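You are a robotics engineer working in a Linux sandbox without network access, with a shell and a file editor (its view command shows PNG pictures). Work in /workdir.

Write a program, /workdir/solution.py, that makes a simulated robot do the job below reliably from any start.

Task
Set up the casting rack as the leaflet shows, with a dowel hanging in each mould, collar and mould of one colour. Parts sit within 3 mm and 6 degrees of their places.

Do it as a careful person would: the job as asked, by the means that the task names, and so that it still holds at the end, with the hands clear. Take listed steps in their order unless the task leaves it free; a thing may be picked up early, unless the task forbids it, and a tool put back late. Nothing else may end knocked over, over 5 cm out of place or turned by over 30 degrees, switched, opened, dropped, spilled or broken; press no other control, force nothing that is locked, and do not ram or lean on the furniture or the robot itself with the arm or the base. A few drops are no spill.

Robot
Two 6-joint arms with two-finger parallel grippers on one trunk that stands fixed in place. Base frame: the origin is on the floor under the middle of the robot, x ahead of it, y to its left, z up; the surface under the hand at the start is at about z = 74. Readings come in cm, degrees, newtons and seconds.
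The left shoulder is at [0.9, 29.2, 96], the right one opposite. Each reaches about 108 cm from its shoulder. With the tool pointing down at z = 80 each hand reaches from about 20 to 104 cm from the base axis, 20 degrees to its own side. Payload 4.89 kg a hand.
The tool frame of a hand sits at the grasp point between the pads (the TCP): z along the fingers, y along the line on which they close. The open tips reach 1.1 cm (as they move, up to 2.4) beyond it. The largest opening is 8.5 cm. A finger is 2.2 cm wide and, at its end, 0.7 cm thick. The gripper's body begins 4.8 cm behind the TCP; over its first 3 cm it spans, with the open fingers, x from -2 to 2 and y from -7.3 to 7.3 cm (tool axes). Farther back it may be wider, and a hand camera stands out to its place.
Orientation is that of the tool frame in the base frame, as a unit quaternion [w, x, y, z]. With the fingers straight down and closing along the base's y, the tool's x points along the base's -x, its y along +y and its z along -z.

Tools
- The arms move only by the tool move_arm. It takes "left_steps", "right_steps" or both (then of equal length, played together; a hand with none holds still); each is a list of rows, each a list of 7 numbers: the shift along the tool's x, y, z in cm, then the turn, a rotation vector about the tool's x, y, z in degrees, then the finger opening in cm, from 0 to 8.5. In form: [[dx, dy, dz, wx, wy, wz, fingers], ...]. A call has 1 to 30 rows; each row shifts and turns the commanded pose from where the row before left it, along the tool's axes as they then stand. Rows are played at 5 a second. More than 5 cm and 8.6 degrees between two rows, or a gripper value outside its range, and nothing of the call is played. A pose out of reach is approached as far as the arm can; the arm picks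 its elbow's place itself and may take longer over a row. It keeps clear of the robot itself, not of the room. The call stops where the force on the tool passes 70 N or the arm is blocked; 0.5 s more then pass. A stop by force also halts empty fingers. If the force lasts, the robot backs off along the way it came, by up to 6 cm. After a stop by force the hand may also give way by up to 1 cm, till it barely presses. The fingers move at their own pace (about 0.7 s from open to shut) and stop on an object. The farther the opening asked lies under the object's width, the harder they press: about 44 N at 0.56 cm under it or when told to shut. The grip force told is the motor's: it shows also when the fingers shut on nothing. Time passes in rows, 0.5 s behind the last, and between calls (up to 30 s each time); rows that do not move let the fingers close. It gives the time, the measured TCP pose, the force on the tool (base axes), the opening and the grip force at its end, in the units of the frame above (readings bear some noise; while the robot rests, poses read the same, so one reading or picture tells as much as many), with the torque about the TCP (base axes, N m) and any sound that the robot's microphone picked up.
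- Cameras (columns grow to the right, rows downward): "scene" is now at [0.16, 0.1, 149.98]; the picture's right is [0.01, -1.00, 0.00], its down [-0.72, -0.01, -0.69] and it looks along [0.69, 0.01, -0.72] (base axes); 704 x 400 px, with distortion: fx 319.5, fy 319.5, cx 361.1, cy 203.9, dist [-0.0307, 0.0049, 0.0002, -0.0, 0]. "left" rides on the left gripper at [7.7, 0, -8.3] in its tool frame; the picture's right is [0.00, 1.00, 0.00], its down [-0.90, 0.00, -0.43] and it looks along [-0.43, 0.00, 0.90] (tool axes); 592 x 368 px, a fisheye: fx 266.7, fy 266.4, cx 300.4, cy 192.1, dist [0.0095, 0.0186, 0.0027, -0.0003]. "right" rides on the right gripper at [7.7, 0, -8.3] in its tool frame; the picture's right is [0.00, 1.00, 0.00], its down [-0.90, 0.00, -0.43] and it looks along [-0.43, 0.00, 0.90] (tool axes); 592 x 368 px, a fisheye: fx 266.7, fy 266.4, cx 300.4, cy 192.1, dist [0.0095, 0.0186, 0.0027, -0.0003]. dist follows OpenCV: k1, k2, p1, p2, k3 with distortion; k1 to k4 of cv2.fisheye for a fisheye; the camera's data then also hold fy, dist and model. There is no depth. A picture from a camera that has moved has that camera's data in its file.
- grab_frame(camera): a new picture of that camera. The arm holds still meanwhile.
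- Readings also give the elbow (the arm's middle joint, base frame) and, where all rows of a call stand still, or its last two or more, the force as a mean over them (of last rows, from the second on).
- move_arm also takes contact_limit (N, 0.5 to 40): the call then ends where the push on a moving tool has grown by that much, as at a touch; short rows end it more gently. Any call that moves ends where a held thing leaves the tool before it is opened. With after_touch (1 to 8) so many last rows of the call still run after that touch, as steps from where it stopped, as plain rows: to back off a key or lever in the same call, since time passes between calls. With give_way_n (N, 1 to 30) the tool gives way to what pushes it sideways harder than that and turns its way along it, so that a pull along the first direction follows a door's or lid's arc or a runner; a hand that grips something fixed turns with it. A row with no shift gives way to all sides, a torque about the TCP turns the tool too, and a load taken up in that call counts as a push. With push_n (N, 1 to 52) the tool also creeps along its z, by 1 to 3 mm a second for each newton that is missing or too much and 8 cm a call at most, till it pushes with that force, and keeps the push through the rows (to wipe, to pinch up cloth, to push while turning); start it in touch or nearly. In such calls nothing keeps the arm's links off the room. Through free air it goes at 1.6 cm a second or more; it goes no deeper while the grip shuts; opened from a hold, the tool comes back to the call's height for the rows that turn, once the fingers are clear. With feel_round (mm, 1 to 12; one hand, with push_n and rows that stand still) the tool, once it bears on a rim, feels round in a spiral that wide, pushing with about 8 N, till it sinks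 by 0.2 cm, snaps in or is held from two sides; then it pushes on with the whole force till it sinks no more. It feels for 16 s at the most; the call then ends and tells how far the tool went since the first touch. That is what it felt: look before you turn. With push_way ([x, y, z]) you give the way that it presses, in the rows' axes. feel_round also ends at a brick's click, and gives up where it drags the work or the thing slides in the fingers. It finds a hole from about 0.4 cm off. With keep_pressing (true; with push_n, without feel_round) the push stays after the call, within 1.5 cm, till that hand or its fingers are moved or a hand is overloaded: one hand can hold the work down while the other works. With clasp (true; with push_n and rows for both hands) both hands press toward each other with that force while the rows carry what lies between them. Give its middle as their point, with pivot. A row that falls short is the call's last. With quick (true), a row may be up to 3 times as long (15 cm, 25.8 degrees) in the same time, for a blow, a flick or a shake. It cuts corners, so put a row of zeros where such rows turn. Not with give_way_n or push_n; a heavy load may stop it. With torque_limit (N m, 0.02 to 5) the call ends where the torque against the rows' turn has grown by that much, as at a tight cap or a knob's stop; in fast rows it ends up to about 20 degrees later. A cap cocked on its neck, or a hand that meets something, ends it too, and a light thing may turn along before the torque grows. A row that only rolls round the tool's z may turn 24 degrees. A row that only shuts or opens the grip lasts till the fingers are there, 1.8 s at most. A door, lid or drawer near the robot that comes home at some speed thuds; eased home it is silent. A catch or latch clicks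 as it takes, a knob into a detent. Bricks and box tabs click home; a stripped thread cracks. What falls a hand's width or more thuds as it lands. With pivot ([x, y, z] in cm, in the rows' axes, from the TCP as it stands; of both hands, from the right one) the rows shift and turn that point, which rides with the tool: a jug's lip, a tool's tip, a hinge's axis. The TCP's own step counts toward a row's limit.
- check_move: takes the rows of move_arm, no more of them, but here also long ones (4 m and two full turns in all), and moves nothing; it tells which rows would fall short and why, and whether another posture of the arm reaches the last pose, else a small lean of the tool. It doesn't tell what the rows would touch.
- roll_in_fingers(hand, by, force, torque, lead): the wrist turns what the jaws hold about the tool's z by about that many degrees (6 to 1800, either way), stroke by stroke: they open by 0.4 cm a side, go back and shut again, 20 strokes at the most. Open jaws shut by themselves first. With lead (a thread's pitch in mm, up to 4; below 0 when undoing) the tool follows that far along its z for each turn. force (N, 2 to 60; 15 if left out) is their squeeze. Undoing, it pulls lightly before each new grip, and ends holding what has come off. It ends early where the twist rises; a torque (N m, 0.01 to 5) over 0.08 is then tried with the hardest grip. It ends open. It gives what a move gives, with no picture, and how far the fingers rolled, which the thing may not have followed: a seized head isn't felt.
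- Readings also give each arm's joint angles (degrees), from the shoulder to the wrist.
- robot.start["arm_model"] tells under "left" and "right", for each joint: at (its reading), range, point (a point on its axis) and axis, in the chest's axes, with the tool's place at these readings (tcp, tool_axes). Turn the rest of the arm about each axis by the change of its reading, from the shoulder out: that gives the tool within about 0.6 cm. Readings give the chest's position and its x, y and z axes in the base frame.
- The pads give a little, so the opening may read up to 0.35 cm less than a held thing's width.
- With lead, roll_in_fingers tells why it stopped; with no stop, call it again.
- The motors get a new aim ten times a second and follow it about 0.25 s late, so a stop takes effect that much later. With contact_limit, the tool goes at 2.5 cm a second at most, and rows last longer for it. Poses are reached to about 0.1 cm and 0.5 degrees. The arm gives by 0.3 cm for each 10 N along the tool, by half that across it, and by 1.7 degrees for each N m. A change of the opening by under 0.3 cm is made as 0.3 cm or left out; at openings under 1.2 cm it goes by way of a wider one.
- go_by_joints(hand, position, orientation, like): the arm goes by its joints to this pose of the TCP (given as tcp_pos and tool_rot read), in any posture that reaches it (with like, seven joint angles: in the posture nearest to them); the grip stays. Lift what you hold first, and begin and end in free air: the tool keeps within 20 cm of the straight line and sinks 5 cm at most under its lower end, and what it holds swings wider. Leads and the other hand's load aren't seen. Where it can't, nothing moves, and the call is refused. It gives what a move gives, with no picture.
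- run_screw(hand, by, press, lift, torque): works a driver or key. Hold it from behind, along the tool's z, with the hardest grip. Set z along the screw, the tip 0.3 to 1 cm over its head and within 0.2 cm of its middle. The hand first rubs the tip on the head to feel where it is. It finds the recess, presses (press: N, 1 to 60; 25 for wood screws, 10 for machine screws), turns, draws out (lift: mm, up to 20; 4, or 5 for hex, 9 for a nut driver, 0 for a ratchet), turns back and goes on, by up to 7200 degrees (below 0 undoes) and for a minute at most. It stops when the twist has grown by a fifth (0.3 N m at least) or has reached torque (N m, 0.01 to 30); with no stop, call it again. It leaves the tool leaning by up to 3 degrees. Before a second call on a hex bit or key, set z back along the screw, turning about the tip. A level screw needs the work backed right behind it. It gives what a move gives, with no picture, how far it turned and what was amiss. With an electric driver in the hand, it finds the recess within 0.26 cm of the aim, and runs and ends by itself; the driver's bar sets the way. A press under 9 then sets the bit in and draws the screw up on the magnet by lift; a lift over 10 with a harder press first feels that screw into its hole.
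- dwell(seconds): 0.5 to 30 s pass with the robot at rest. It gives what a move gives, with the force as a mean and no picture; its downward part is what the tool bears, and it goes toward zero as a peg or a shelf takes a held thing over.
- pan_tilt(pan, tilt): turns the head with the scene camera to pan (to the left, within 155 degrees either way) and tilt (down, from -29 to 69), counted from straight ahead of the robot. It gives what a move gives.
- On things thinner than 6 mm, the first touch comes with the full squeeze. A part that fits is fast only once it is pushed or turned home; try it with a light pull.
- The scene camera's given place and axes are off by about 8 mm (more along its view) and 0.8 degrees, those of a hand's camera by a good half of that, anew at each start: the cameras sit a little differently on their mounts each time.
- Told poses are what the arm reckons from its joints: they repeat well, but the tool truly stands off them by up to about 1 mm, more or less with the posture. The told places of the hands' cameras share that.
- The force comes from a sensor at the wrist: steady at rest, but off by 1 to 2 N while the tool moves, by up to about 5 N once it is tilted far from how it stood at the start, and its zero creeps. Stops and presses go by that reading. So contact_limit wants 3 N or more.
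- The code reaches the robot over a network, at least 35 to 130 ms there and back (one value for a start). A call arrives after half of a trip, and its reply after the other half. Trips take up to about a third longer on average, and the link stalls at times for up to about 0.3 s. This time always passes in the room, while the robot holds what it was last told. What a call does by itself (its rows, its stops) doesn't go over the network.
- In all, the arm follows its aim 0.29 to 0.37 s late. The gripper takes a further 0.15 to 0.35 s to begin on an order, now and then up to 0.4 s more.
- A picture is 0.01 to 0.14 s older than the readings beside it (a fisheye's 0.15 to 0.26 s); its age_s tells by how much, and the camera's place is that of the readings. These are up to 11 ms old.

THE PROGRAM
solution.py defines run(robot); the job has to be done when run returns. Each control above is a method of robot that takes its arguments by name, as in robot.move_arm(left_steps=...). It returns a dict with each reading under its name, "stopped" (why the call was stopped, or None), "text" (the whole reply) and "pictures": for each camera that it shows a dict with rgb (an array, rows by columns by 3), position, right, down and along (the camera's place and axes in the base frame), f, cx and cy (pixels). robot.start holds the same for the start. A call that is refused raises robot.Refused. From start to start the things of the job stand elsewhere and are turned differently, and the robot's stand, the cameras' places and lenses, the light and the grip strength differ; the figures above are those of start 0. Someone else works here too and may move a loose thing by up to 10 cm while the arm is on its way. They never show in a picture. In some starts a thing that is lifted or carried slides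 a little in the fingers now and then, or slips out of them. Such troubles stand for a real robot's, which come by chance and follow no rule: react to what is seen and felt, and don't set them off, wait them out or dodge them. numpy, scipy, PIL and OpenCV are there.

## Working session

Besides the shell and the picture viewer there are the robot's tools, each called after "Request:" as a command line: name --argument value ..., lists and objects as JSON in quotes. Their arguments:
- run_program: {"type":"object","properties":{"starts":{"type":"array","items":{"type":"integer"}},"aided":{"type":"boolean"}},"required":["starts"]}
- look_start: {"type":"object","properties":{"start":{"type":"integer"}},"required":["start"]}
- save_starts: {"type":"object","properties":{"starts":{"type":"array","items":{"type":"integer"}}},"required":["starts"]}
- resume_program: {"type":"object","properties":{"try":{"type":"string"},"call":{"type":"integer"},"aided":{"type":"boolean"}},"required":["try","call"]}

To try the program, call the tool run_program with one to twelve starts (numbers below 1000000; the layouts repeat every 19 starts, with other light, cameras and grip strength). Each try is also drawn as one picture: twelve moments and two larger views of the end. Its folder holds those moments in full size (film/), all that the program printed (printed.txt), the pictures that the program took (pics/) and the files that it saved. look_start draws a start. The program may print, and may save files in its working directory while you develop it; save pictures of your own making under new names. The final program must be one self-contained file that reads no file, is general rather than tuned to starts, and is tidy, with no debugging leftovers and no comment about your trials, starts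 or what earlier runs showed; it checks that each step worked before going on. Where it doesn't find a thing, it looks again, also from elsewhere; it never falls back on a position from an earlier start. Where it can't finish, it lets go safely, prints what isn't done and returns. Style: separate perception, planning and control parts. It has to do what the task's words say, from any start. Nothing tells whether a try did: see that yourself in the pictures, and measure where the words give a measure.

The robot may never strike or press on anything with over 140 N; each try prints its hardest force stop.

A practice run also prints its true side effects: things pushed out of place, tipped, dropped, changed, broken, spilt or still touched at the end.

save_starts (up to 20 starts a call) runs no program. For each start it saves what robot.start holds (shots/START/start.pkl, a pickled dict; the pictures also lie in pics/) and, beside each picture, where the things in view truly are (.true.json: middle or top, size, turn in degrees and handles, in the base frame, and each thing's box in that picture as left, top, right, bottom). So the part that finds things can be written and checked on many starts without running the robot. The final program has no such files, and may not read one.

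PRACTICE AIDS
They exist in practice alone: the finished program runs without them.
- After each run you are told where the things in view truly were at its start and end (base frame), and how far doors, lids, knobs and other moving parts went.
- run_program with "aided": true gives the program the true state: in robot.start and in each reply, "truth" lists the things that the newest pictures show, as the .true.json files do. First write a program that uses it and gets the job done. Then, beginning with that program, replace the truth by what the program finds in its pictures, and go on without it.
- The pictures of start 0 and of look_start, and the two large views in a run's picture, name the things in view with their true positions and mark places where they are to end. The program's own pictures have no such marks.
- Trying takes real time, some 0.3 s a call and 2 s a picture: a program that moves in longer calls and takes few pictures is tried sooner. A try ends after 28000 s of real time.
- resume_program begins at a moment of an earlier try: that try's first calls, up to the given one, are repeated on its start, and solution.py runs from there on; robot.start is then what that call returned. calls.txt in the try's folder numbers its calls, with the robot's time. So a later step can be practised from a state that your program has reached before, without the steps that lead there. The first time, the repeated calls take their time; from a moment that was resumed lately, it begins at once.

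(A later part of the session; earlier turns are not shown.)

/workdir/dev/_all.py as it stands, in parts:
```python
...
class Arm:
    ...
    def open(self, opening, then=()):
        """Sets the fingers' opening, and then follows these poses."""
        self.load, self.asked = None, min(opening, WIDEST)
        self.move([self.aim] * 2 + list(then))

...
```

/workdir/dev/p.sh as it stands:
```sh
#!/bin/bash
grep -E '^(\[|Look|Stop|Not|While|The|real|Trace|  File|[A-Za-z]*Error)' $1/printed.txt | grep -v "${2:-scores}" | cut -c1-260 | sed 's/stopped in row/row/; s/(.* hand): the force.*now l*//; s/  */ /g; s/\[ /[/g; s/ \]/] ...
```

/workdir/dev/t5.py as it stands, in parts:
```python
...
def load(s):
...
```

Request:
run_program --starts '[21,22,23]'

```text
start 21: the program ran to its end; ended at 623 s after 231 calls; force stops 0; side effects: none; picture: runs/012_start21/film.png
truly, at the start (base frame, cm): casting rack base middle [65.3, 13.1, 75.1], turned -91.0 degrees; round spirit level middle [49.4, -3.7, 74.9], turned 48.0 degrees; mould jacket middle [54.5, 42.7, 75.7], turned -103.0 degrees; silicone mould middle [62.3, -17.3, 76.4], turned -109.0 degrees; collared dowel middle [76.3, -25.2, 80.4], turned 53.0 degrees; mould jacket middle [54.9, 52.0, 75.7], turned 143.0 degrees; silicone mould middle [64.2, -29.9, 76.4], turned -133.0 degrees; collared dowel middle [74.0, -28.5, 80.4], turned 53.0 degrees; mould jacket middle [68.9, 53.1, 75.7], turned -123.0 degrees; silicone mould middle [52.0, -16.8, 76.4], turned -38.0 degrees; collared dowel middle [81.5, -18.4, 80.4], turned 53.0 degrees; mould jacket middle [52.0, 33.4, 75.7], turned 86.0 degrees; silicone mould middle [74.7, 2.5, 76.4], turned -179.0 degrees; collared dowel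 middle [78.8, -21.6, 80.4], turned 53.0 degrees; rack upright middle [89.0, 52.1, 80.0], turned 142.0 degrees; rack upright middle [75.1, 29.4, 80.0], turned 86.0 degrees
truly, at the end (base frame, cm): casting rack base middle [65.3, 13.1, 75.1], turned -91.0 degrees; round spirit level middle [65.0, -4.8, 76.5], turned 49.0 degrees; mould jacket middle [65.5, 18.8, 77.0], turned -133.0 degrees; silicone mould middle [65.6, 25.6, 77.7], turned -64.0 degrees; collared dowel middle [65.6, 25.7, 83.0], turned 67.0 degrees; mould jacket middle [65.6, 25.6, 77.0], turned 128.0 degrees; silicone mould middle [65.5, 18.8, 77.7], turned -87.0 degrees; collared dowel middle [65.5, 18.9, 83.0], turned 83.0 degrees; mould jacket middle [65.2, 5.3, 77.0], turned -168.0 degrees; silicone mould middle [65.3, 12.1, 77.7], turned -23.0 degrees; collared dowel middle [65.4, 12.0, 83.0], turned 83.0 degrees; mould jacket middle [65.3, 12.1, 77.0], turned 72.0 degrees; silicone mould middle [65.1, 5.3, 77.7], turned -179.0 degrees; collared dowel middle [65.3, 5.2, 83.0], turned 84.0 degrees; rack upright middle [65.1, -0.2, 80.7], turned 89.0 degrees; rack upright middle [65.6, 31.1, 80.7], turned 89.0 degrees
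 p0.91 n87
[200]    seen [ 0.04 -0.03  0.  ] e0.81 p0.91 n89
[202]    grip 1.78 1.79 [ 0.4 -1.   1.7]
[204]    scores [0.94 0.9  0.88 0.92]
[204]    held [ 0.17 -0.04 -0.   -0.17 -1.53 -0.01] e0.86 p0.91 n68
[204]    rack [-0.01 -0.03  0.  ] -0.07 e0.97 p0.98 n203
[204]    support [-0.01  0.    0.  ] e0.82 p0.98 n133
[204]    error [0.27 0.11 0.04]
[206]    lowered 0 0 0.05 [-0.2 -0.8  0.4]
[208]    rack [-0.03  0.01  0.  ] 0.03 e0.97 p0.97 n147
[208]    support None None
[208]    verify [ 0.05 -0.07  0.  ] e0.88 p0.85 n59
[208] teal dowel False right 0.1 1.78 [ 79. -22.  86.  15.   2.  -1.] 0.0
[210]    seen [ 0.24 -0.21  0.  ] e0.82 p0.85 n90
[212]    seen [0.03 0.03 0.  ] e0.87 p0.91 n90
[213]    grip 1.78 1.76 [-0.2 -0.5  0.7]
[215]    scores [0.88 0.86 0.82 0.81]
[215]    held [-0.22  0.07  0.    0.19  1.11 -0.  ] e0.83 p0.91 n69
[215]    rack [0.01 0.02 0.  ] 0.01 e0.96 p0.98 n184
[215]    support None None
[215]    error [0.2  0.07 0.11]
[217]    lowered 0 0 0.0 [-0.2 -0.7  0.4]
[219]    rack [-0.02 -0.    0.  ] -0.02 e0.98 p0.98 n184
[219]    support [ 0.03 -0.04  0.  ] e0.96 p0.97 n71
[219]    verify [0.21 0.08 0.  ] e0.84 p0.85 n58
[224]    inspect upright [ 0.73  0.91 81.  ] [-0.05 -0.01  0.  ] 0.0
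[224]    inspect upright [ 0.82  0.96 82.  ] [ 0.01 -0.01  0.  ] 0.0
[224]    inspect purple mould [  0.76   0.94 169.  ] [-0.06 -0.03  0.  ] 0.0
[224]    inspect yellow mould [  0.8    0.86 170.  ] [-0.05 -0.05  0.  ] 0.0
[224]    inspect pink mould [  0.72   0.99 171.  ] [-0.07  0.05  0.  ] 0.0
[224]    inspect teal mould [  0.82   0.89 171.  ] [-0.06  0.04  0.  ] 0.0
[224]    inspect purple dowel [ 0.92  0.98 87.  ] [0.05 0.13 0.  ] 0.5
[224]    inspect yellow dowel [  0.88   0.98 100.  ] [0.04 0.09 0.  ] 0.1
[224]    inspect pink dowel [  0.86   0.98 129.  ] [0.1  0.06 0.  ] 0.2
[224]    inspect teal dowel [  0.82   0.98 130.  ] [0.16 0.05 0.  ] 0.6
[224]    inspect jacket [ 0.68  0.94 41.  ] [0.01 0.05 0.  ] 0.0
[224]    inspect jacket [ 0.58  0.58 30.  ] [0.09 0.03 0.  ] 0.0
[224]    inspect jacket [ 0.65  0.92 59.  ] [-0.19  0.11  0.  ] 0.0
[224]    inspect spirit level [ 0.79  0.98 93.  ] [ 0.01 -0.    0.  ] 0.0
[224]    inspect bar [  0.91   0.99 307.  ] [0.07 0.   0.  ] 0.0
[224]    inspect jacket [ 0.49  0.91 62.  ] [-0.17 -0.12  0.  ] 0.0
Looking again: the jacket no longer shows in its place.
[230]   find [('jacket', array([65.5, 25.7, 77.8]), 8)] []
Stopped: no jacket was found in reach.
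Not done: jacket.
real time 1031 cpu 42 calls 231

start 22: the program ran to its end; ended at 1552 s after 657 calls; force stops 0; side effects: none; picture: runs/012_start22/film.png
truly, at the start (base frame, cm): casting rack base middle [74.6, 5.6, 75.1], turned -95.0 degrees; round spirit level middle [76.0, -25.2, 74.9], turned -88.0 degrees; mould jacket middle [53.9, 7.1, 75.7], turned -102.0 degrees; silicone mould middle [54.3, -16.7, 76.4], turned -147.0 degrees; collared dowel middle [85.8, -29.5, 80.4], turned 82.0 degrees; mould jacket middle [62.9, 38.8, 75.7], turned -177.0 degrees; silicone mould middle [65.1, -25.7, 76.4], turned 165.0 degrees; collared dowel middle [85.4, -33.6, 80.4], turned 82.0 degrees; mould jacket middle [72.9, 41.1, 75.7], turned 178.0 degrees; silicone mould middle [56.5, -31.1, 76.4], turned -79.0 degrees; collared dowel middle [87.2, -21.1, 80.4], turned 82.0 degrees; mould jacket middle [89.0, 33.4, 75.7], turned 63.0 degrees; silicone mould middle [66.2, -33.4, 76.4], turned -58.0 degrees; collared dowel middle [86.3, -25.2, 80.4], turned 82.0 degrees; rack upright middle [62.8, 31.5, 80.0], turned -117.0 degrees; rack upright middle [89.5, 44.7, 80.0], turned -87.0 degrees
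truly, at the end (base frame, cm): casting rack base middle [74.6, 5.6, 75.1], turned -95.0 degrees; round spirit level middle [73.0, -12.4, 76.5], turned -73.0 degrees; mould jacket middle [73.9, -2.3, 77.0], turned -102.0 degrees; silicone mould middle [75.6, 17.9, 77.7], turned -118.0 degrees; collared dowel middle [58.8, 18.4, 79.9], turned -166.0 degrees; mould jacket middle [75.1, 11.3, 77.0], turned 168.0 degrees; silicone mould middle [75.1, 11.3, 77.7], turned -165.0 degrees; collared dowel middle [58.6, 11.7, 79.9], turned 73.0 degrees; mould jacket middle [74.6, 4.5, 77.0], turned 148.0 degrees; silicone mould middle [74.6, 4.5, 77.7], turned -49.0 degrees; collared dowel middle [58.4, 4.9, 79.9], turned 103.0 degrees; mould jacket middle [75.6, 18.0, 77.0], turned 49.0 degrees; silicone mould middle [73.9, -2.3, 77.7], turned -28.0 degrees; collared dowel middle [64.0, -4.9, 74.7], turned -133.0 degrees; rack upright middle [76.1, 23.5, 80.7], turned -95.0 degrees; rack upright middle [73.5, -7.8, 80.7], turned -95.0 degrees
.14 0.61 [-0.5  0.   1.1]
[586]    scores [0.76 0.77 0.75 0.69]
[586]    held [-0.06  0.02  0.    0.01  1.21  0.1 ] e0.74 p0.50 n93
[586]    error [0.21 0.14 0.35]
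[587]    lowered -0.14 -0.14 0.59 [0.1 0.6 0.8]
[589]    scores [0.74 0.69 0.65 0.67]
[589]    held [ 0.01 -0.02  0.    0.01 -0.09 -0.15] e0.66 p0.50 n93
[589]    error [0.23 0.09 0.1 ]
[590]    lowered 0.14 0.14 0.57 [-0.1  0.5  1.6]
[592]    scores [0.77 0.71 0.69 0.7 ]
[592]    held [-0.01 -0.02  0.    0.   -0.01 -0.14] e0.70 p0.64 n94
[592]    error [0.28 0.18 0.11]
[593]    lowered 0.14 -0.14 0.57 [-0.3  0.5  1.3]
[595]    scores [0.78 0.74 0.7  0.7 ]
[595]    held [ 0.01 -0.    0.    0.   -0.01 -0.01] e0.72 p0.64 n94
[595]    error [0.14 0.17 0.15]
[596]    lowered -0.3 0 0.55 [0.  0.6 1.2]
[598]    scores [0.67 0.62 0.73 0.58]
[598]    held [-0.04  0.1   0.    0.09 -0.13  0.87] e0.77 p0.53 n95
[598]    error [0.36 0.31 0.15]
[599]    lowered 0.3 0 0.68 [0.  0.2 0.5]
Looking again: the bar didn't go in.
[609]   find [('bar', array([58.7,  8.2, 74.7]), 16)] []
[610] purple dowel [ 63. -24.  75.] right 6.4 1.78 [ 75.  18.  88. -15.  49.  -0.] 0.0
Looking again: the purple dowel isn't where it was.
[621]   find [('purple dowel', array([76.3, 14.8, 76.3]), 91)] []
[622] teal dowel [ 63. -24.  75.] right 6.1 1.78 [73. -3. 98. 14. 49.  1.] 0.0
Looking again: the teal dowel isn't where it was.
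[630]   find [('teal dowel', array([64.8, -4.1, 75.7]), 100)] []
[631] bar False left 1.3 3.0 [ 58.   8.  77. -91.   0.  16.] 0.0
[633]    seen [-0.06 -0.1   0.  ] e0.82 p0.85 n159
[635]    seen [ 0.01 -0.07  0.  ] e0.70 p0.91 n110
[637]    stop left stopped in row 2 (left hand): the held thing left the tool; the commanded pose is now the measured one [0.2 0.9 1.2] [ 0.03 -0.01  0.27]
[637]    grip 3.0 2.27 [0.2 0.9 1.2]
Looking again: the bar wasn't gripped.
[644]   find [('bar', array([59.1,  8.1, 74.8]), 1)] []
[644] bar False left 1.0 3.0 [ 59.   8.  77. -91.  -0.   1.] 0.0
[646]    seen [0.   0.08 0.  ] e0.83 p0.80 n156
Looking again: the left arm was stopped on its way.
[648] bar False left 1.0 3.0 [ 59.   8.  77. -92.  -0.   1.] 0.0
[650]    seen [-0.  0.  0.] e0.80 p0.80 n159
Looking again: the left arm was stopped on its way.
[652] bar False left 1.0 3.0 [ 59.   8.  77. -92.  -0.   1.] 0.0
[654]    seen [ 0.   -0.01  0.  ] e0.81 p0.80 n158
Looking again: the left arm was stopped on its way.
Stopped: too many attempts failed.
Not done: bar, purple dowel, teal dowel.
real time 3450 cpu 138 calls 657

start 23: the program ran to its end; ended at 597 s after 209 calls; force stops 0; side effects: none; picture: runs/012_start23/film.png
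truly, at the start (base frame, cm): casting rack base middle [65.6, 12.7, 75.1], turned -88.0 degrees; round spirit level middle [75.5, 9.1, 74.9], turned -155.0 degrees; mould jacket middle [56.2, 55.9, 75.7], turned 156.0 degrees; silicone mould middle [61.4, -15.3, 76.4], turned 54.0 degrees; collared dowel middle [72.0, -26.5, 80.4], turned 78.0 degrees; mould jacket middle [57.0, 44.4, 75.7], turned 132.0 degrees; silicone mould middle [90.5, -21.3, 76.4], turned -25.0 degrees; collared dowel middle [71.4, -30.5, 80.4], turned 78.0 degrees; mould jacket middle [67.8, 41.3, 75.7], turned -107.0 degrees; silicone mould middle [57.0, -30.2, 76.4], turned 168.0 degrees; collared dowel middle [73.9, -18.1, 80.4], turned 78.0 degrees; mould jacket middle [86.7, 44.7, 75.7], turned -100.0 degrees; silicone mould middle [83.2, -29.0, 76.4], turned -80.0 degrees; collared dowel middle [72.7, -22.2, 80.4], turned 78.0 degrees; rack upright middle [74.7, 19.4, 80.0], turned -146.0 degrees; rack upright middle [49.2, 34.7, 80.0], turned -147.0 degrees
truly, at the end (base frame, cm): casting rack base middle [65.6, 12.7, 75.1], turned -88.0 degrees; round spirit level middle [66.2, -5.3, 76.5], turned -156.0 degrees; mould jacket middle [65.1, 25.2, 77.0], turned 111.0 degrees; silicone mould middle [65.1, 25.2, 77.7], turned 84.0 degrees; collared dowel middle [65.1, 25.1, 83.0], turned -177.0 degrees; mould jacket middle [65.3, 18.4, 77.0], turned 102.0 degrees; silicone mould middle [65.2, 18.3, 77.7], turned 5.0 degrees; collared dowel middle [65.3, 18.4, 83.0], turned 123.0 degrees; mould jacket middle [65.6, 11.6, 77.0], turned -138.0 degrees; silicone mould middle [65.7, 11.6, 77.7], turned -162.0 degrees; collared dowel middle [65.5, 11.6, 83.0], turned 93.0 degrees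; mould jacket middle [65.8, 4.8, 77.0], turned -130.0 degrees; silicone mould middle [65.8, 4.8, 77.7], turned -51.0 degrees; collared dowel middle [65.7, 4.7, 83.0], turned 93.0 degrees; rack upright middle [66.1, -0.7, 80.7], turned -87.0 degrees; rack upright middle [64.9, 30.6, 80.7], turned -88.0 degrees
 pink dowel False right 0.2 1.78 [ 74. -18.  86.  60.   0.   0.] 0.0
[183]    seen [-0.11  0.05  0.  ] e0.81 p0.85 n88
[185]    seen [-0.09 -0.08  0.  ] e0.83 p0.91 n78
[186]    grip 1.78 1.76 [ 0.3 -0.5  0.6]
[188]    scores [0.97 0.93 0.9  0.89]
[188]    held [ 0.09  0.21 -0.    1.01 -0.58  0.  ] e0.92 p0.91 n69
[188]    rack [-0.08 -0.02  0.  ] -0.07 e0.96 p0.99 n188
[188]    support [0.   0.01 0.  ] e0.95 p0.98 n118
[188]    error [0.17 0.29 0.04]
[190]    lowered 0 0 -0.01 [ 0.7 -1.   1. ]
[192]    rack [0.04 0.01 0.  ] 0.03 e0.98 p0.97 n166
[192]    support [-0.01 -0.01  0.  ] e0.91 p0.98 n96
[192]    verify [ 0.05  0.02 -0.  ] e0.90 p0.85 n58
[192] teal dowel False right 0.1 1.78 [ 73. -22.  86.  -0.   1.  -0.] 0.0
[194]    seen [ 0.37 -0.06 -0.  ] e0.81 p0.85 n92
[196]    seen [-0.16 -0.    0.  ] e0.81 p0.85 n90
[197]    grip 1.78 1.76 [ 0.3 -0.4  0.4]
[199]    scores [0.91 0.87 0.81 0.86]
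[199]    held [-0.03 -0.02  0.   -0.2   0.23  0.  ] e0.88 p0.85 n70
[199]    rack [0.02 0.01 0.  ] 0.04 e0.97 p0.98 n189
[199]    support [-0.01  0.01  0.  ] e0.96 p0.99 n179
[199]    error [0.12 0.03 0.04]
[201]    lowered 0 0 -0.0 [ 0.3 -0.7  0.8]
[203]    rack [-0.01  0.01  0.  ] 0.0 e0.98 p0.98 n192
[203]    support [0. 0. 0.] e0.96 p0.99 n155
[203]    verify [0.06 0.07 0.  ] e0.85 p0.79 n58
[208]    inspect upright [ 0.8   0.99 81.  ] [ 0.   -0.03  0.  ] 0.0
[208]    inspect upright [ 0.81  0.96 81.  ] [0.01 0.01 0.  ] 0.0
[208]    inspect purple mould [  0.85   0.99 170.  ] [-0.06  0.08  0.  ] 0.0
[208]    inspect yellow mould [  0.91   0.91 171.  ] [-0.16  0.01  0.  ] 0.0
[208]    inspect pink mould [  0.9    0.99 169.  ] [0.05 0.08 0.  ] 0.0
[208]    inspect teal mould [  0.86   0.93 171.  ] [-0.09  0.11  0.  ] 0.0
[208]    inspect purple dowel [ 0.94  0.98 96.  ] [-0.08  0.07  0.  ] 0.7
[208]    inspect yellow dowel [  0.91   0.98 103.  ] [-0.07  0.12  0.  ] 0.6
[208]    inspect pink dowel [  0.95   0.98 130.  ] [-0.06  0.1   0.  ] 0.5
[208]    inspect teal dowel [  0.95   0.98 133.  ] [-0.13  0.04  0.  ] 0.5
[208]    inspect jacket [ 0.8  0.5 27. ] [-0.04 -0.01  0.  ] 0.0
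[208]    inspect jacket [ 0.81  0.5  18.  ] [0.09 0.13 0.  ] 0.0
[208]    inspect jacket [ 0.83  0.82 56.  ] [-0.1   0.07  0.  ] 0.0
[208]    inspect jacket [ 0.68  0.5  31.  ] [-0.  0.  0.] 0.0
[208]    inspect spirit level [ 0.8   0.98 91.  ] [ 0.06 -0.01  0.  ] 0.0
[208]    inspect bar [  0.99   0.98 310.  ] [-0.05 -0.01  0.  ] 0.0
The rack is set up.
real time 975 cpu 32 calls 209
```

```bash
cd /workdir; dev/q.sh runs/012_start21 runs/012_start22 runs/012_start23 | cut -c1-330
```

```text
== runs/012_start21
[26] survey [65.25 13.15 74] -91.02 ['purple', 'yellow', 'pink', 'teal'] []
[26] spirit level right 0.0 2.8 [49 -4 77 15 -0 0] seen28 [-0.01 0.03 0.] e0.69 p0.96 n71 L0.58 L0.77@-0.15,0.0 L0.18@0.15,0.0
[39] jacket left 0.0 4.95 [69 53 78 30 -0 0] RACK46 [0.06 0.21 0.] -0.21 e0 L-0.02
[49] jacket left 0.2 4.95 [52 34 78 -45 -0 0] L-0.04
[59] jacket left 0.3 4.95 [54 43 78 -45 -0 0] L0.04
[69] jacket left 0.3 4.95 [55 52 78 90 -0 0]
Looking again: the jacket isn't where it was.
[81] find [('jacket', array([51.6, 43.5, 75.8]), 0)] []
[81] jacket left 0.3 4.95 [52 44 78 75 -0 0] L0.74 L0.04@9.0,9.0
[93] purple mould left 0.2 4.8 [62 -17 80 0 -0 0] L0.06
[104] yellow mould right 0.2 4.8 [64 -30 80 0 -0 0] RACK111 [0.06 -0.2 0.] 0.05 e0. L-0.02
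[114] pink mould right 0.0 4.8 [52 -17 80 30 -0 0] L0.09
[126] teal mould left 0.0 4.8 [75 2 80 -45 -0 0] L0.03
[136] upright left 0.2 1.8 [89 52 83 51 -0 0] L0.07
[148] upright left 0.1 1.8 [75 30 83 -3 -0 0] L0.01
[159] bar right 0.5 3.0 [55 11 78 90 10 -0] L-0.02
[171] purple dowel right 1.5 1.78 [76 -26 87 60 21 -1] L-0.08
[183] yellow dowel right 0.3 1.78 [74 -29 87 -0 10 0] L-0.05
[196] pink dowel right 0.1 1.78 [82 -19 86 30 0 1] held204 [0.17 -0.04 -0. -0.17 -1.53 -0.01] e0.86 L0.05
[208] teal dowel right 0.1 1.78 [79 -22 86 15 2 -1] held215 [-0.22 0.07 0. 0.19 1.11 -0.] e0.83 L0.0 verify219 [0.21 0.08 0.] e0.84 p0.85 n58
Looking again: the jacket no longer shows in its place.
[230] find [('jacket', array([65.5, 25.7, 77.8]), 8)] []
Stopped: no jacket was found in reach.

Not done: jacket.

real time 1031 cpu 42 calls 231

== runs/012_start22
[26] survey [74.59 5.59 74] -94.7 ['purple', 'yellow', 'pink', 'teal'] []
[26] spirit level right 0.0 2.8 [76 -25 77 0 -0 0] seen28 [-0.03 0.02 0.] e0.69 p0.96 n72 L-0.08
[37] jacket left 0.0 4.95 [54 7 78 -30 -0 0] L0.05
[47] jacket left 0.2 4.95 [73 41 78 -30 -0 0] L0.05
[57] jacket left 0.6 4.95 [63 39 78 -60 10 0] L0.01
[68] jacket left 0.6 4.95 [89 34 78 -45 10 0] L0.06
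[78] purple mould left 0.1 4.8 [54 -17 80 -75 -0 0] L0.07
[89] yellow mould right 0.4 4.8 [65 -26 80 45 10 -0] L0.07
[100] pink mould right 0.0 4.8 [57 -31 80 15 -0 0] L0.04
[110] teal mould right 0.1 4.8 [66 -33 80 15 -0 0] L0.02
[121] upright left 0.3 1.8 [90 45 83 5 -0 0] L1.23 L0.01@9.0,9.0
[132] upright left 0.2 1.8 [63 31 83 -27 -0 0] L0.09
[144] bar right 0.9 3.0 [63 -2 78 87 10 2] L-0.04
[155] purple dowel right 1.8 1.78 [86 -29 87 -90 19 0] held164 [-0.03 -0.24 0. -0.74 0.44 -0.] e0.93 L0.0
[168] yellow dowel right 0.3 1.78 [85 -34 87 0 10 -1] seen172 [-0.04 0.02 0.] e0.69 p0.97 n92 L-0.01 verify180 [0.04 -0.25 0.] e0.92 p0.85 n57
[180] pink dowel right 0.6 1.78 [87 -21 87 75 10 0] held187 [0.1 0.31 -0. 1.6 -0.8 -0.] e0.91 L-0.02
[191] teal dowel right 0.0 1.78 [86 -25 86 15 2 -0] seen193 [0.45 -0.01 0.] e0.79 p0.85 n90 held198 [-0.2 -0.07 0. -0.74 1. 0.] e0.89 L8.96 L8.95@-0.15,0.0 L8.94@0.15,0.0 L8.93@0.0,0.15 L8.92@0.0,-0.15 held205 [-0.17 0.03 -0. 0.13 0.94 0.] e0.81 L8.92 L8.9@-0.14,0.14 L8.89@-0.14,-0.14 L8.88@0.14,0.14 L8.84@0.14,-0.14 L8.64@9.0,9
Looking again: the teal dowel doesn't sit in its place.
[223] find [('teal dowel', array([73.7, -2.3, 83]), 3)] []
Looking again: the purple dowel no longer shows in its place.
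[235] find [('bar', array([75.9, 8.1, 85.3]), 4)] []
[235] purple dowel [63 -24 75] right 5.9 1.78 [76 18 89 -0 45 0] seen237 [0.11 -0.12 0.] e0.69 p0.97 n68 seen239 [0.18 0.01 0.] e0.60 p0.97 n65
Looking again: there is no clear way.
 held243 [-0.24 0.11 0.22 0.31 -3.59 0.03] e0.91
Looking again: the right arm was stopped on its way.

Looking again: there is no clear way.

Looking again: there is no clear way.
[254] find [('purple dowel', array([75.9, 18 , 82.5]), 1)] []
[255] yellow dowel [63 -24 75] right 5.8 1.78 [75 11 89 -0 45 0] seen258 [-1. 0.04 0.] e0.89 p0.97 n69
Looking again: the yellow dowel has shifted.
[258] yellow dowel [63 -24 75] right 6.1 1.78 [74 11 89 15 49 0]
Looking again: there is no clear way.
 held266 [0.22 0.12 -0.01 0.23 -0.68 0.] e0.89 held268 [0.2 0.04 -0.01 0.17 -0.88 -0.] e0.84 L-0.07
[271] pink dowel [63 -24 75] right 6.4 1.78 [75 4 89 -0 45 1] seen273 [-1.04 0.15 -0.] e0.69 p0.97 n68
Looking again: the pink dowel has shifted.
[273] pink dowel [63 -24 75] right 6.0 1.78 [74 5 89 0 47 -0]
Looking again: there is no clear way.
 held280 [0.27 0.07 0.17 0.1 -3.5 0.02] e0.93 L0.16
[285] teal dowel [63 -24 75] right 4.7 1.78 [74 -2 89 29 33 0]
Looking again: the teal dowel isn't where it was.
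[293] find [('purple dowel', array([75.9, 18 , 82.5]), 1)] ['teal dowel']
[300] find [('teal dowel', array([73.9, -2.5, 92.1]), 1)] []
[300] bar [59 8 74] left 1.6 3.0 [76 8 87 -94 -0 -4] seen302 [-1.2 -0.5 0.] e0.94 p0.94 n81
Looking again: the bar has shifted.
[302] bar [59 8 74] left 0.7 3.0 [75 8 87 -95 -0 -4] held312 [-0.48 0.01 0.16 0.08 -0.78 0.01] e0.81 L1.35 L1.35@-0.15,0.0 held318 [0.17 0.01 -0. 0.18 -3.18 -0.12] e0.72 L1.57@0.15,0.0 held321 [0.01 0. -0. 0. -2.97 -0.12] e0.65 L1.84@0.0,0.15 held324 [-0.02 0. 0. -0. 0.02 0.01] e0.66 L1.87@0.0,-0.15 held327 [-0.01 0. 0. -0. -0. 
Looking again: the bar didn't go in.
 L0.37
[355] bar [59 8 74] left 0.8 3.0 [75 8 87 -94 10 -4] held363 [-0. 0.01 -0. -0.02 0.01 -0.16] e0.73  held365 [0.03 -0.01 -0. -0.01 0.01 0.16] e0.74  L1.11 held368 [0.58 0.02 0.27 -0.09 4.94 0.19] e0.72 held370 [0.08 -0. -0. 0.02 -0.14 -0.02] e0.73 L2.0@-0.15,0.0 L1.83@0.15,0.0 held376 [0.07 -0.02 0. 0.01 0.1 -0.02] e0.50 L1.55@0.
Looking again: the bar didn't go in.
 L2.14 held410 [-0. 0. 0. -0.01 -0.06 -0.03] e0.74 L2.14@-0.15,0.0 L2.15@0.15,0.0 L2.16@0.0,0.15 L2.14@0.0,-0.15 L2.15 held425 [-0. -0.01 -0. -0. -0.09 -0.03] e0.70 L2.15@-0.14,0.14 L2.12@-0.14,-0.14 L2.14@0.14,0.14 L2.12@0.14,-0.14 L0.26@-0.3,0.0
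[440] bar [59 8 74] left 0.8 3.0 [75 7 87 -94 10 -4] L0.43 held453 [-0.04 0. -0. -0.01 0.3 -0.07] e0.73  L1.26@-0.15,0.0 L1.32@0.15,0.0 L1.34@0.0,0.15 held462 [-0.03 0.01 -0. 0.01 0.08 0.09] e0.71  L1.22@0.0,-0.15 held465 [0.06 0. -0. -0.02 0.03 0.01] e0.71  L1.25 held468 [-0.03 0. -0. 0. 0.09 0.03] e0.71  L1.33@-0.14,0.14 L1.31
Looking again: the bar didn't go in.
 held487 [-0.77 -0.02 0.11 0.08 -0.8 -0.08] e0.85  L2.15 L2.14@-0.15,0.0 L2.14@0.15,0.0 L2.12@0.0,0.15 L2.15@0.0,-0.15 L2.16 L2.14@-0.14,0.14 L2.15@-0.14,-0.14 held513 [-0.28 0. 0.02 0.03 0.2 -0.02] e0.86 L2.15@0.14,0.14 L2.17@0.14,-0.14 L2.17@-0.3,0.0 L2.18@0.3,0.0
Looking again: the bar didn't go in.
 held528 [0.79 0.03 -0.14 0.39 1.4 0.25] e0.78  L2.36 L0.77@-0.15,0.0 held534 [0. -0.01 -0. 0. -0.14 -0.07] e0.74  L0.76@0.15,0.0 held537 [0. 0.01 -0. 0.02 0.01 0.09] e0.65  L0.81@0.0,0.15 held540 [0.01 -0.01 0. 0.02 -0.08 -0.06] e0.69  L0.74@0.0,-0.15 held543 [-0.02 0.01 0. 0.01 0.06 0.03] e0.71  L0.72 held546 [-0.43 -0.01 0.8 
Looking again: the bar didn't go in.
 held565 [-0.02 0.03 -0. 0.01 0.01 0.27] e0.68 L3.52 held568 [0.05 0.02 0. -0.01 0.04 0.17] e0.64 L3.52@-0.15,0.0 held571 [0.06 -0.03 -0.35 0.04 1.68 -0.22] e0.73 L3.13@0.15,0.0 held574 [0.02 -0. 0. 0. 0.04 -0.03] e0.68 L3.05@0.0,0.15 held577 [-0.02 0. -0. 0. 0.28 -0.] e0.69 L2.85@0.0,-0.15 held580 [0.05 0.01 0. -0.01 -0. 0.1] e
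Looking again: the bar didn't go in.
[609] find [('bar', array([58.7, 8.2, 74.7]), 16)] []
[610] purple dowel [63 -24 75] right 6.4 1.78 [75 18 88 -15 49 -0]
Looking again: the purple dowel isn't where it was.
[621] find [('purple dowel', array([76.3, 14.8, 76.3]), 91)] []
[622] teal dowel [63 -24 75] right 6.1 1.78 [73 -3 98 14 49 1]
Looking again: the teal dowel isn't where it was.
[630] find [('teal dowel', array([64.8, -4.1, 75.7]), 100)] []
[631] bar left 1.3 3.0 [58 8 77 -91 0 16] STOP637 left stopped in row 2 (left hand): the held thing left the tool; the  GRIP[3.0, 2.27]
Looking again: the bar wasn't gripped.
[644] find [('bar', array([59.1, 8.1, 74.8]), 1)] []
[644] bar left 1.0 3.0 [59 8 77 -91 -0 1]
Looking again: the left arm was stopped on its way.
[648] bar left 1.0 3.0 [59 8 77 -92 -0 1]
Looking again: the left arm was stopped on its way.
[652] bar left 1.0 3.0 [59 8 77 -92 -0 1]
Looking again: the left arm was stopped on its way.

Stopped: too many attempts failed.

Not done: bar, purple dowel, teal dowel.

real time 3450 cpu 138 calls 657

== runs/012_start23
[26] survey [65.52 12.73 74] -87.78 ['purple', 'yellow', 'pink', 'teal'] []
[26] spirit level right 0.3 2.8 [75 9 77 30 10 -0] L0.02
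[37] jacket left 0.0 4.95 [87 45 78 15 -0 0] L-0.01
[47] jacket left 0.1 4.95 [68 41 78 -30 -0 0] L0.02
[58] jacket left 0.3 4.95 [57 45 78 -15 10 -0] L0.05
[69] jacket left 0.2 4.95 [56 56 78 -15 -0 0] L0.03
[79] purple mould left 0.1 4.8 [61 -15 80 -75 -0 0] L0.04
[90] yellow mould right 0.2 4.8 [90 -21 80 15 10 0] L0.05
[101] pink mould right 0.1 4.8 [57 -30 80 30 -0 0] L0.06
[111] teal mould right 0.0 4.8 [83 -29 80 15 -0 0] L0.02
[124] upright left 0.6 1.8 [75 20 83 -56 -0 0] L0.03
[134] upright left 0.6 1.8 [49 35 83 -58 -0 0] L0.02
[145] bar right 0.2 3.0 [51 11 78 97 -0 2] L-0.01
[156] purple dowel right 1.7 1.78 [72 -26 87 -90 18 0] held165 [0.06 -0.46 -0. -2.4 -0.25 0.01] e0.91 L0.0
[169] yellow dowel right 0.2 1.78 [71 -31 87 -0 9 0] held177 [0.32 -0. 0. -0.12 -1.65 -0.] e0.87 L-0.02
[181] pink dowel right 0.2 1.78 [74 -18 86 60 0 0] held188 [0.09 0.21 -0. 1.01 -0.58 0.] e0.92 L-0.01
[192] teal dowel right 0.1 1.78 [73 -22 86 -0 1 -0] seen194 [0.37 -0.06 -0.] e0.81 p0.85 n92 L-0.0
The rack is set up.

real time 975 cpu 32 calls 209
```

View /workdir/runs/012_start22/film.png

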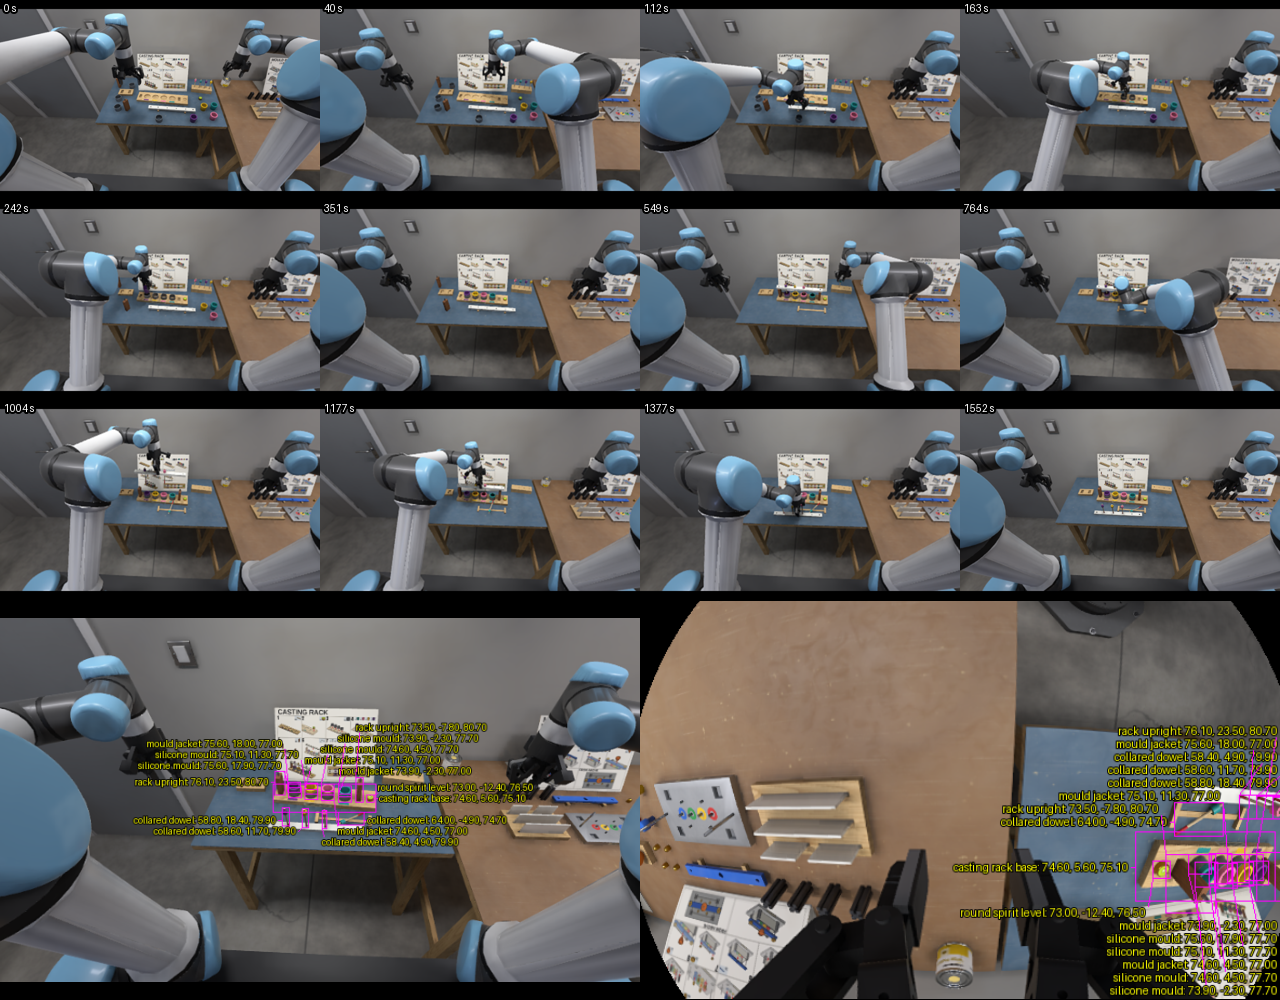

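```bash
cd /workdir; dev/p.sh runs/012_start22 zzz | awk -F'[][]' '$2>=191 && $2<=236 || /^Look/' | head -75; rm -f v/a.png; python3 dev/r.py runs/012_start22 198 205 | tail -3
```

```text
[191] rack [0.01 0.01 0.] 0.01 e0.96 p0.98 n124
[191] support [-0.02 0. 0.] e0.95 p0.98 n83
[191] verify [0.12 -0.08 -0.] e0.88 p0.91 n57
[191] teal dowel False right 0.0 1.78 [86. -25. 86. 15. 2. -0.] 0.0
[193] seen [0.45 -0.01 0.] e0.79 p0.85 n90
[195] seen [0.04 0.02 0.] e0.84 p0.91 n90
[196] grip 1.78 1.8 [-0.6 0.7 0.3]
[198] scores [0.96 0.92 0.86 0.86]
[198] held [-0.2 -0.07 0. -0.74 1. 0.] e0.89 p0.91 n70
[198] rack [0.01 -0.04 0.] 0.06 e0.95 p0.98 n182
[198] support [0.03 0.05 0.] e0.76 p0.99 n171
[198] error [0.09 0.1 0.09]
[199] lowered 0 0 8.96 [-0.4 0.4 0.5]
[200] lowered -0.15 0 8.95 [-0.5 0.9 0.9]
[201] lowered 0.15 0 8.94 [-0.4 0.7 1.1]
[202] lowered 0 0.15 8.93 [-0.4 0.6 0.8]
[203] lowered 0 -0.15 8.92 [-0.6 0.5 0.6]
[205] scores [0.87 0.83 0.83 0.81]
[205] held [-0.17 0.03 -0. 0.13 0.94 0.] e0.81 p0.91 n67
[205] rack [0.01 0.02 0.] -0.01 e0.96 p0.98 n188
[205] support [-0.01 -0.01 0.] e0.79 p0.99 n169
[205] error [0.14 0.15 0.02]
[206] lowered 0 0 8.92 [-0.3 0.7 0.5]
[207] lowered -0.14 0.14 8.9 [0. 0.3 1.]
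[208] lowered -0.14 -0.14 8.89 [-0.7 0.5 0.9]
[209] lowered 0.14 0.14 8.88 [-0.5 0.1 0.5]
[210] lowered 0.14 -0.14 8.84 [-0.4 0.3 0.9]
[211] lowered 9 9 8.64 [-0.5 -0.1 -0.4]
[212] lowered -0.3 0 8.55 [-0.9 0.2 1.]
[213] lowered 9 9 8.0 [-0.6 0.2 -0.1]
[215] lowered 0.3 0 0.07 [-4.5 0. 2.3]
[217] rack [-0.02 0.01 0.] 0.01 e0.97 p0.98 n191
[217] support None None
[217] verify [-0.66 0.21 0.] e0.63 p0.91 n60
Looking again: the teal dowel doesn't sit in its place.
[223] find [('teal dowel', array([73.7, -2.3, 83.]), 3)] []
[228] inspect upright [0.67 0.99 77.] [0.3 -0.02 0.] 0.0
[228] inspect upright [0.58 0.99 80.] [0.14 0.06 0.] 0.0
[228] inspect purple mould [0.8 0.99 171.] [-0.04 -0.03 0.] 0.0
[228] inspect yellow mould [0.87 0.89 171.] [0.08 0.05 0.] 0.0
[228] inspect pink mould [0.85 0.99 169.] [0.08 0.04 0.] 0.0
[228] inspect teal mould [0.79 0.82 169.] [-0.1 -0.03 0.] 0.0
[228] inspect purple dowel [0.47 0.66 87.] [0.26 0.1 0.] 2.2
[228] inspect yellow dowel [0.43 0.5 86.] [0.36 0.09 0.] 1.1
[228] inspect pink dowel [0.55 0.74 129.] [0.48 -0. -0.] 2.6
[228] inspect jacket [0.44 0.62 29.] [0.04 0.06 0.] 0.0
[228] inspect jacket [0.65 0.55 52.] [-0.06 -0.04 0.] 0.0
[228] inspect jacket [0.41 0.5 14.] [0.25 0.06 0.] 0.0
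[228] inspect jacket [0.59 0.82 58.] [-0.2 -0.2 0.] 0.0
[228] inspect spirit level [0.81 0.98 98.] [-0.02 -0.05 0.] 0.0
[228] inspect bar [0.39 0.99 313.] [-0.12 0.1 0.] 0.0
[228] inspect teal dowel [0.51 0.8 134.] [-0.32 0.01 0.05] 5.8
Looking again: the purple dowel no longer shows in its place.
[235] find [('bar', array([75.9, 8.1, 85.3]), 4)] []
[235] purple dowel [63. -24. 75.] right 5.9 1.78 [76. 18. 89. -0. 45. 0.] 0.0
Looking again: there is no clear way.
Looking again: the right arm was stopped on its way.
Looking again: there is no clear way.
Looking again: there is no clear way.
Looking again: the yellow dowel has shifted.
Looking again: there is no clear way.
Looking again: the pink dowel has shifted.
Looking again: there is no clear way.
Looking again: the teal dowel isn't where it was.
Looking again: the bar has shifted.
Looking again: the bar didn't go in.
Looking again: the bar didn't go in.
Looking again: the bar didn't go in.
Looking again: the bar didn't go in.
Looking again: the bar didn't go in.
Looking again: the bar didn't go in.
Looking again: the purple dowel isn't where it was.
Looking again: the teal dowel isn't where it was.
Looking again: the bar wasn't gripped.
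Looking again: the left arm was stopped on its way.
205 base [  0.96   0.98 188.  ] [74.63  5.62 74.  ] 0.0
205 bar [  0.79   0.99 169.  ] [74.86  7.94 84.7 ] 0.0
205 bar [  0.79   0.99 169.  ] [74.86  7.94 84.7 ] 0.0
```

View /workdir/v/a.png

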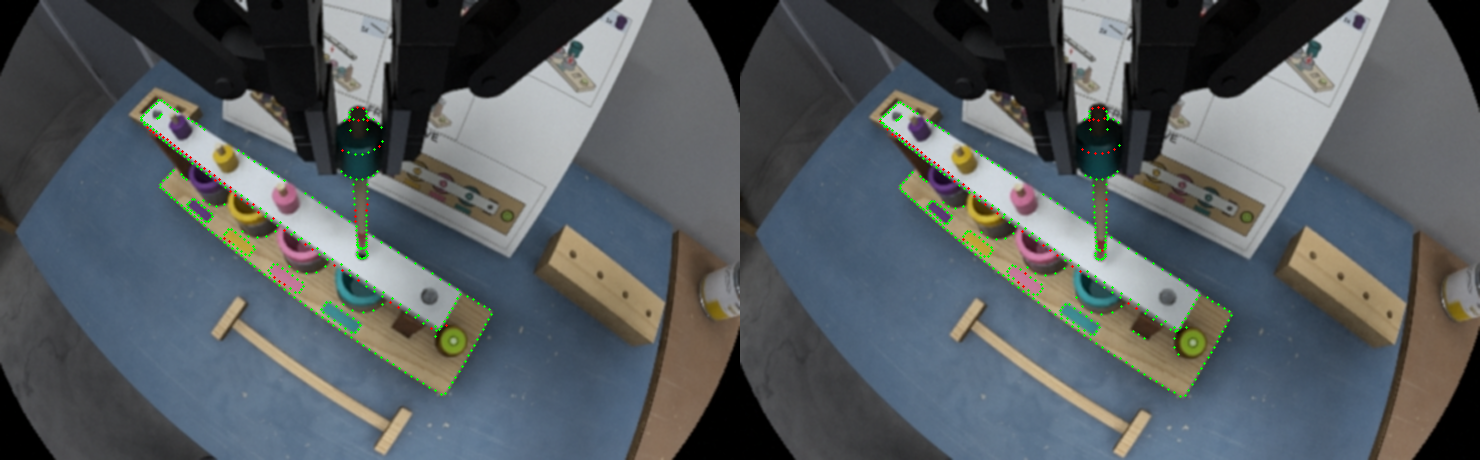

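```bash
cd /workdir; python3 - <<'E'
import pickle,numpy as np
s,calls=pickle.load(open('runs/012_start22/calls.pkl','rb'))
for n in (188,189,199,200,201,210,211,212,213,214,215):
    nm,kw,r=calls[n-1]
    if nm=='move_arm': print(n,len(kw['right_steps']),kw.get('contact_limit'),(r['stopped'] or '')[:260],r['right_tcp_pos'],r['right_force'],r['right_grip_width'],r['right_finger_force'])
print(calls[198][2]['text'][:900])
E
cat dev/z.py | head -30; python3 - <<'E'
import cv2,numpy as np
ims=[]
for n,(x,y) in ((164,(300,165)),(187,(300,165)),(198,(300,165)),(205,(300,165)),(191,(300,200)),(217,(300,200))):
    im=cv2.imread(f'/workdir/runs/012_start22/c{n}.png'); h=45 if n not in(191,217) else 135
    ims.append(cv2.resize(im[max(y-h,0):y+h,x-h:x+h][::-1,::-1],(450,450),interpolation=cv2.INTER_CUBIC))
cv2.imwrite('/workdir/v/a.png',np.vstack([np.hstack(ims[:3]),np.hstack(ims[3:])]))
E
```

```text
188 30 5.0  [74.59, 4.18, 89.31] [-0.7, 0.4, 0.1] 1.76 23.4
189 6 5.0 stopped in row 6 (right hand): the force on the tool changed by as much as was asked; the commanded pose now lies on the row's line, as far along as the tool got [74.58, 4.17, 89.09] [-0.7, 0.4, 0.5] 1.76 23.3
199 30 5.0 stopped in row 13 (right hand): the force on the tool changed by as much as was asked; the commanded pose now lies on the row's line, as far along as the tool got [74.02, -2.25, 97.9] [-0.4, 0.4, 0.5] 1.76 23.9
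200 30 5.0 stopped in row 13 (right hand): the force on the tool changed by as much as was asked; the commanded pose now lies on the row's line, as far along as the tool got [74.2, -2.22, 97.89] [-0.5, 0.9, 0.9] 1.76 23.7
201 30 5.0 stopped in row 13 (right hand): the force on the tool changed by as much as was asked; the commanded pose now lies on the row's line, as far along as the tool got [73.91, -2.32, 97.88] [-0.4, 0.7, 1.1] 1.76 23.9
210 30 5.0 stopped in row 13 (right hand): the force on the tool changed by as much as was asked; the commanded pose now lies on the row's line, as far along as the tool got [73.98, -2.41, 97.79] [-0.4, 0.3, 0.9] 1.76 23.8
211 30 16.0 stopped in row 6 (right hand): the force on the tool changed by as much as was asked; the commanded pose now lies on the row's line, as far along as the tool got [74.02, -2.42, 97.59] [-0.5, -0.1, -0.4] 1.76 24.2
212 30 5.0 stopped in row 15 (right hand): the force on the tool changed by as much as was asked; the commanded pose now lies on the row's line, as far along as the tool got [74.34, -2.08, 97.5] [-0.9, 0.2, 1.0] 1.76 24.0
213 30 16.0 stopped in row 8 (right hand): the force on the tool changed by as much as was asked; the commanded pose now lies on the row's line, as far along as the tool got [74.37, -1.99, 96.95] [-0.6, 0.2, -0.1] 1.76 23.8
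214 30 5.0  [73.78, -2.32, 89.96] [-3.3, 0.6, 1.9] 1.76 23.5
215 8 5.0 stopped in row 8 (right hand): the force on the tool changed by as much as was asked; the commanded pose now lies on the row's line, as far along as the tool got [73.75, -2.29, 89.02] [-4.5, 0.0, 2.3] 1.76 23.9
t: 561.4
left_tcp_pos: [51.98, 47.97, 104.04]
left_tool_rot: [0.0, -0.001, 1.0, 0.003]
left_force: [-0.1, 0.6, -0.3]
left_moment: [-0.08, -0.03, 0.0]
left_grip_width: 2.74
left_finger_force: 0.0
left_joint angles: [-24.1, -4.7, 0.0, 109.7, 105.1, 90.2, -23.9]
left_elbow: [3.11, 39.9, 138.4]
right_tcp_pos: [74.02, -2.25, 97.9]
right_tool_rot: [0.001, -0.256, 0.967, 0.004]
right_force: [-0.4, 0.4, 0.5]
right_moment: [-0.04, -0.07, -0.01]
right_grip_width: 1.76
right_finger_force: 23.9
right_joint angles: [20.4, 42.5, 0.0, 55.2, 97.8, 89.6, -9.4]
right_elbow: [32.71, -31.31, 127.3]
right joints allow a turn about the tool's z of: [180.0, -160.0]
chest position: [0.0, -0.01, 95.99]
chest axes: [[1.0, 0.0, 0.0], [0.0, 1.0, 0.0], [0.0, 0.0, 1.0]]
head pan, tilt: [1.9, 46.0]
stopped in row 13 (right hand): the force on the tool changed by as much as was asked; the commanded pose now lies on the
from r import *
d=sys.argv[1]; spec=[x.split(':') for x in sys.argv[2:]]; show=[int(x[0]) for x in spec]
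job,views,seen=replay(d,max(show),show); ims=[]; ims2=[]
for n,name,size in spec:
    n=int(n); size=float(size); b,o,e=[x for x in seen[n] if name in x[0].shape.name][-1]; v=views[n]
    v.image=255*(v.image.clip(0)/255)**.7
    ims.append(overlay(v,[],sc=360/size,around=b.middle,size=size)); ims2.append(overlay(v,[b],sc=360/size,around=b.middle,size=size,others=o))
tile(ims+ims2,len(ims))
```

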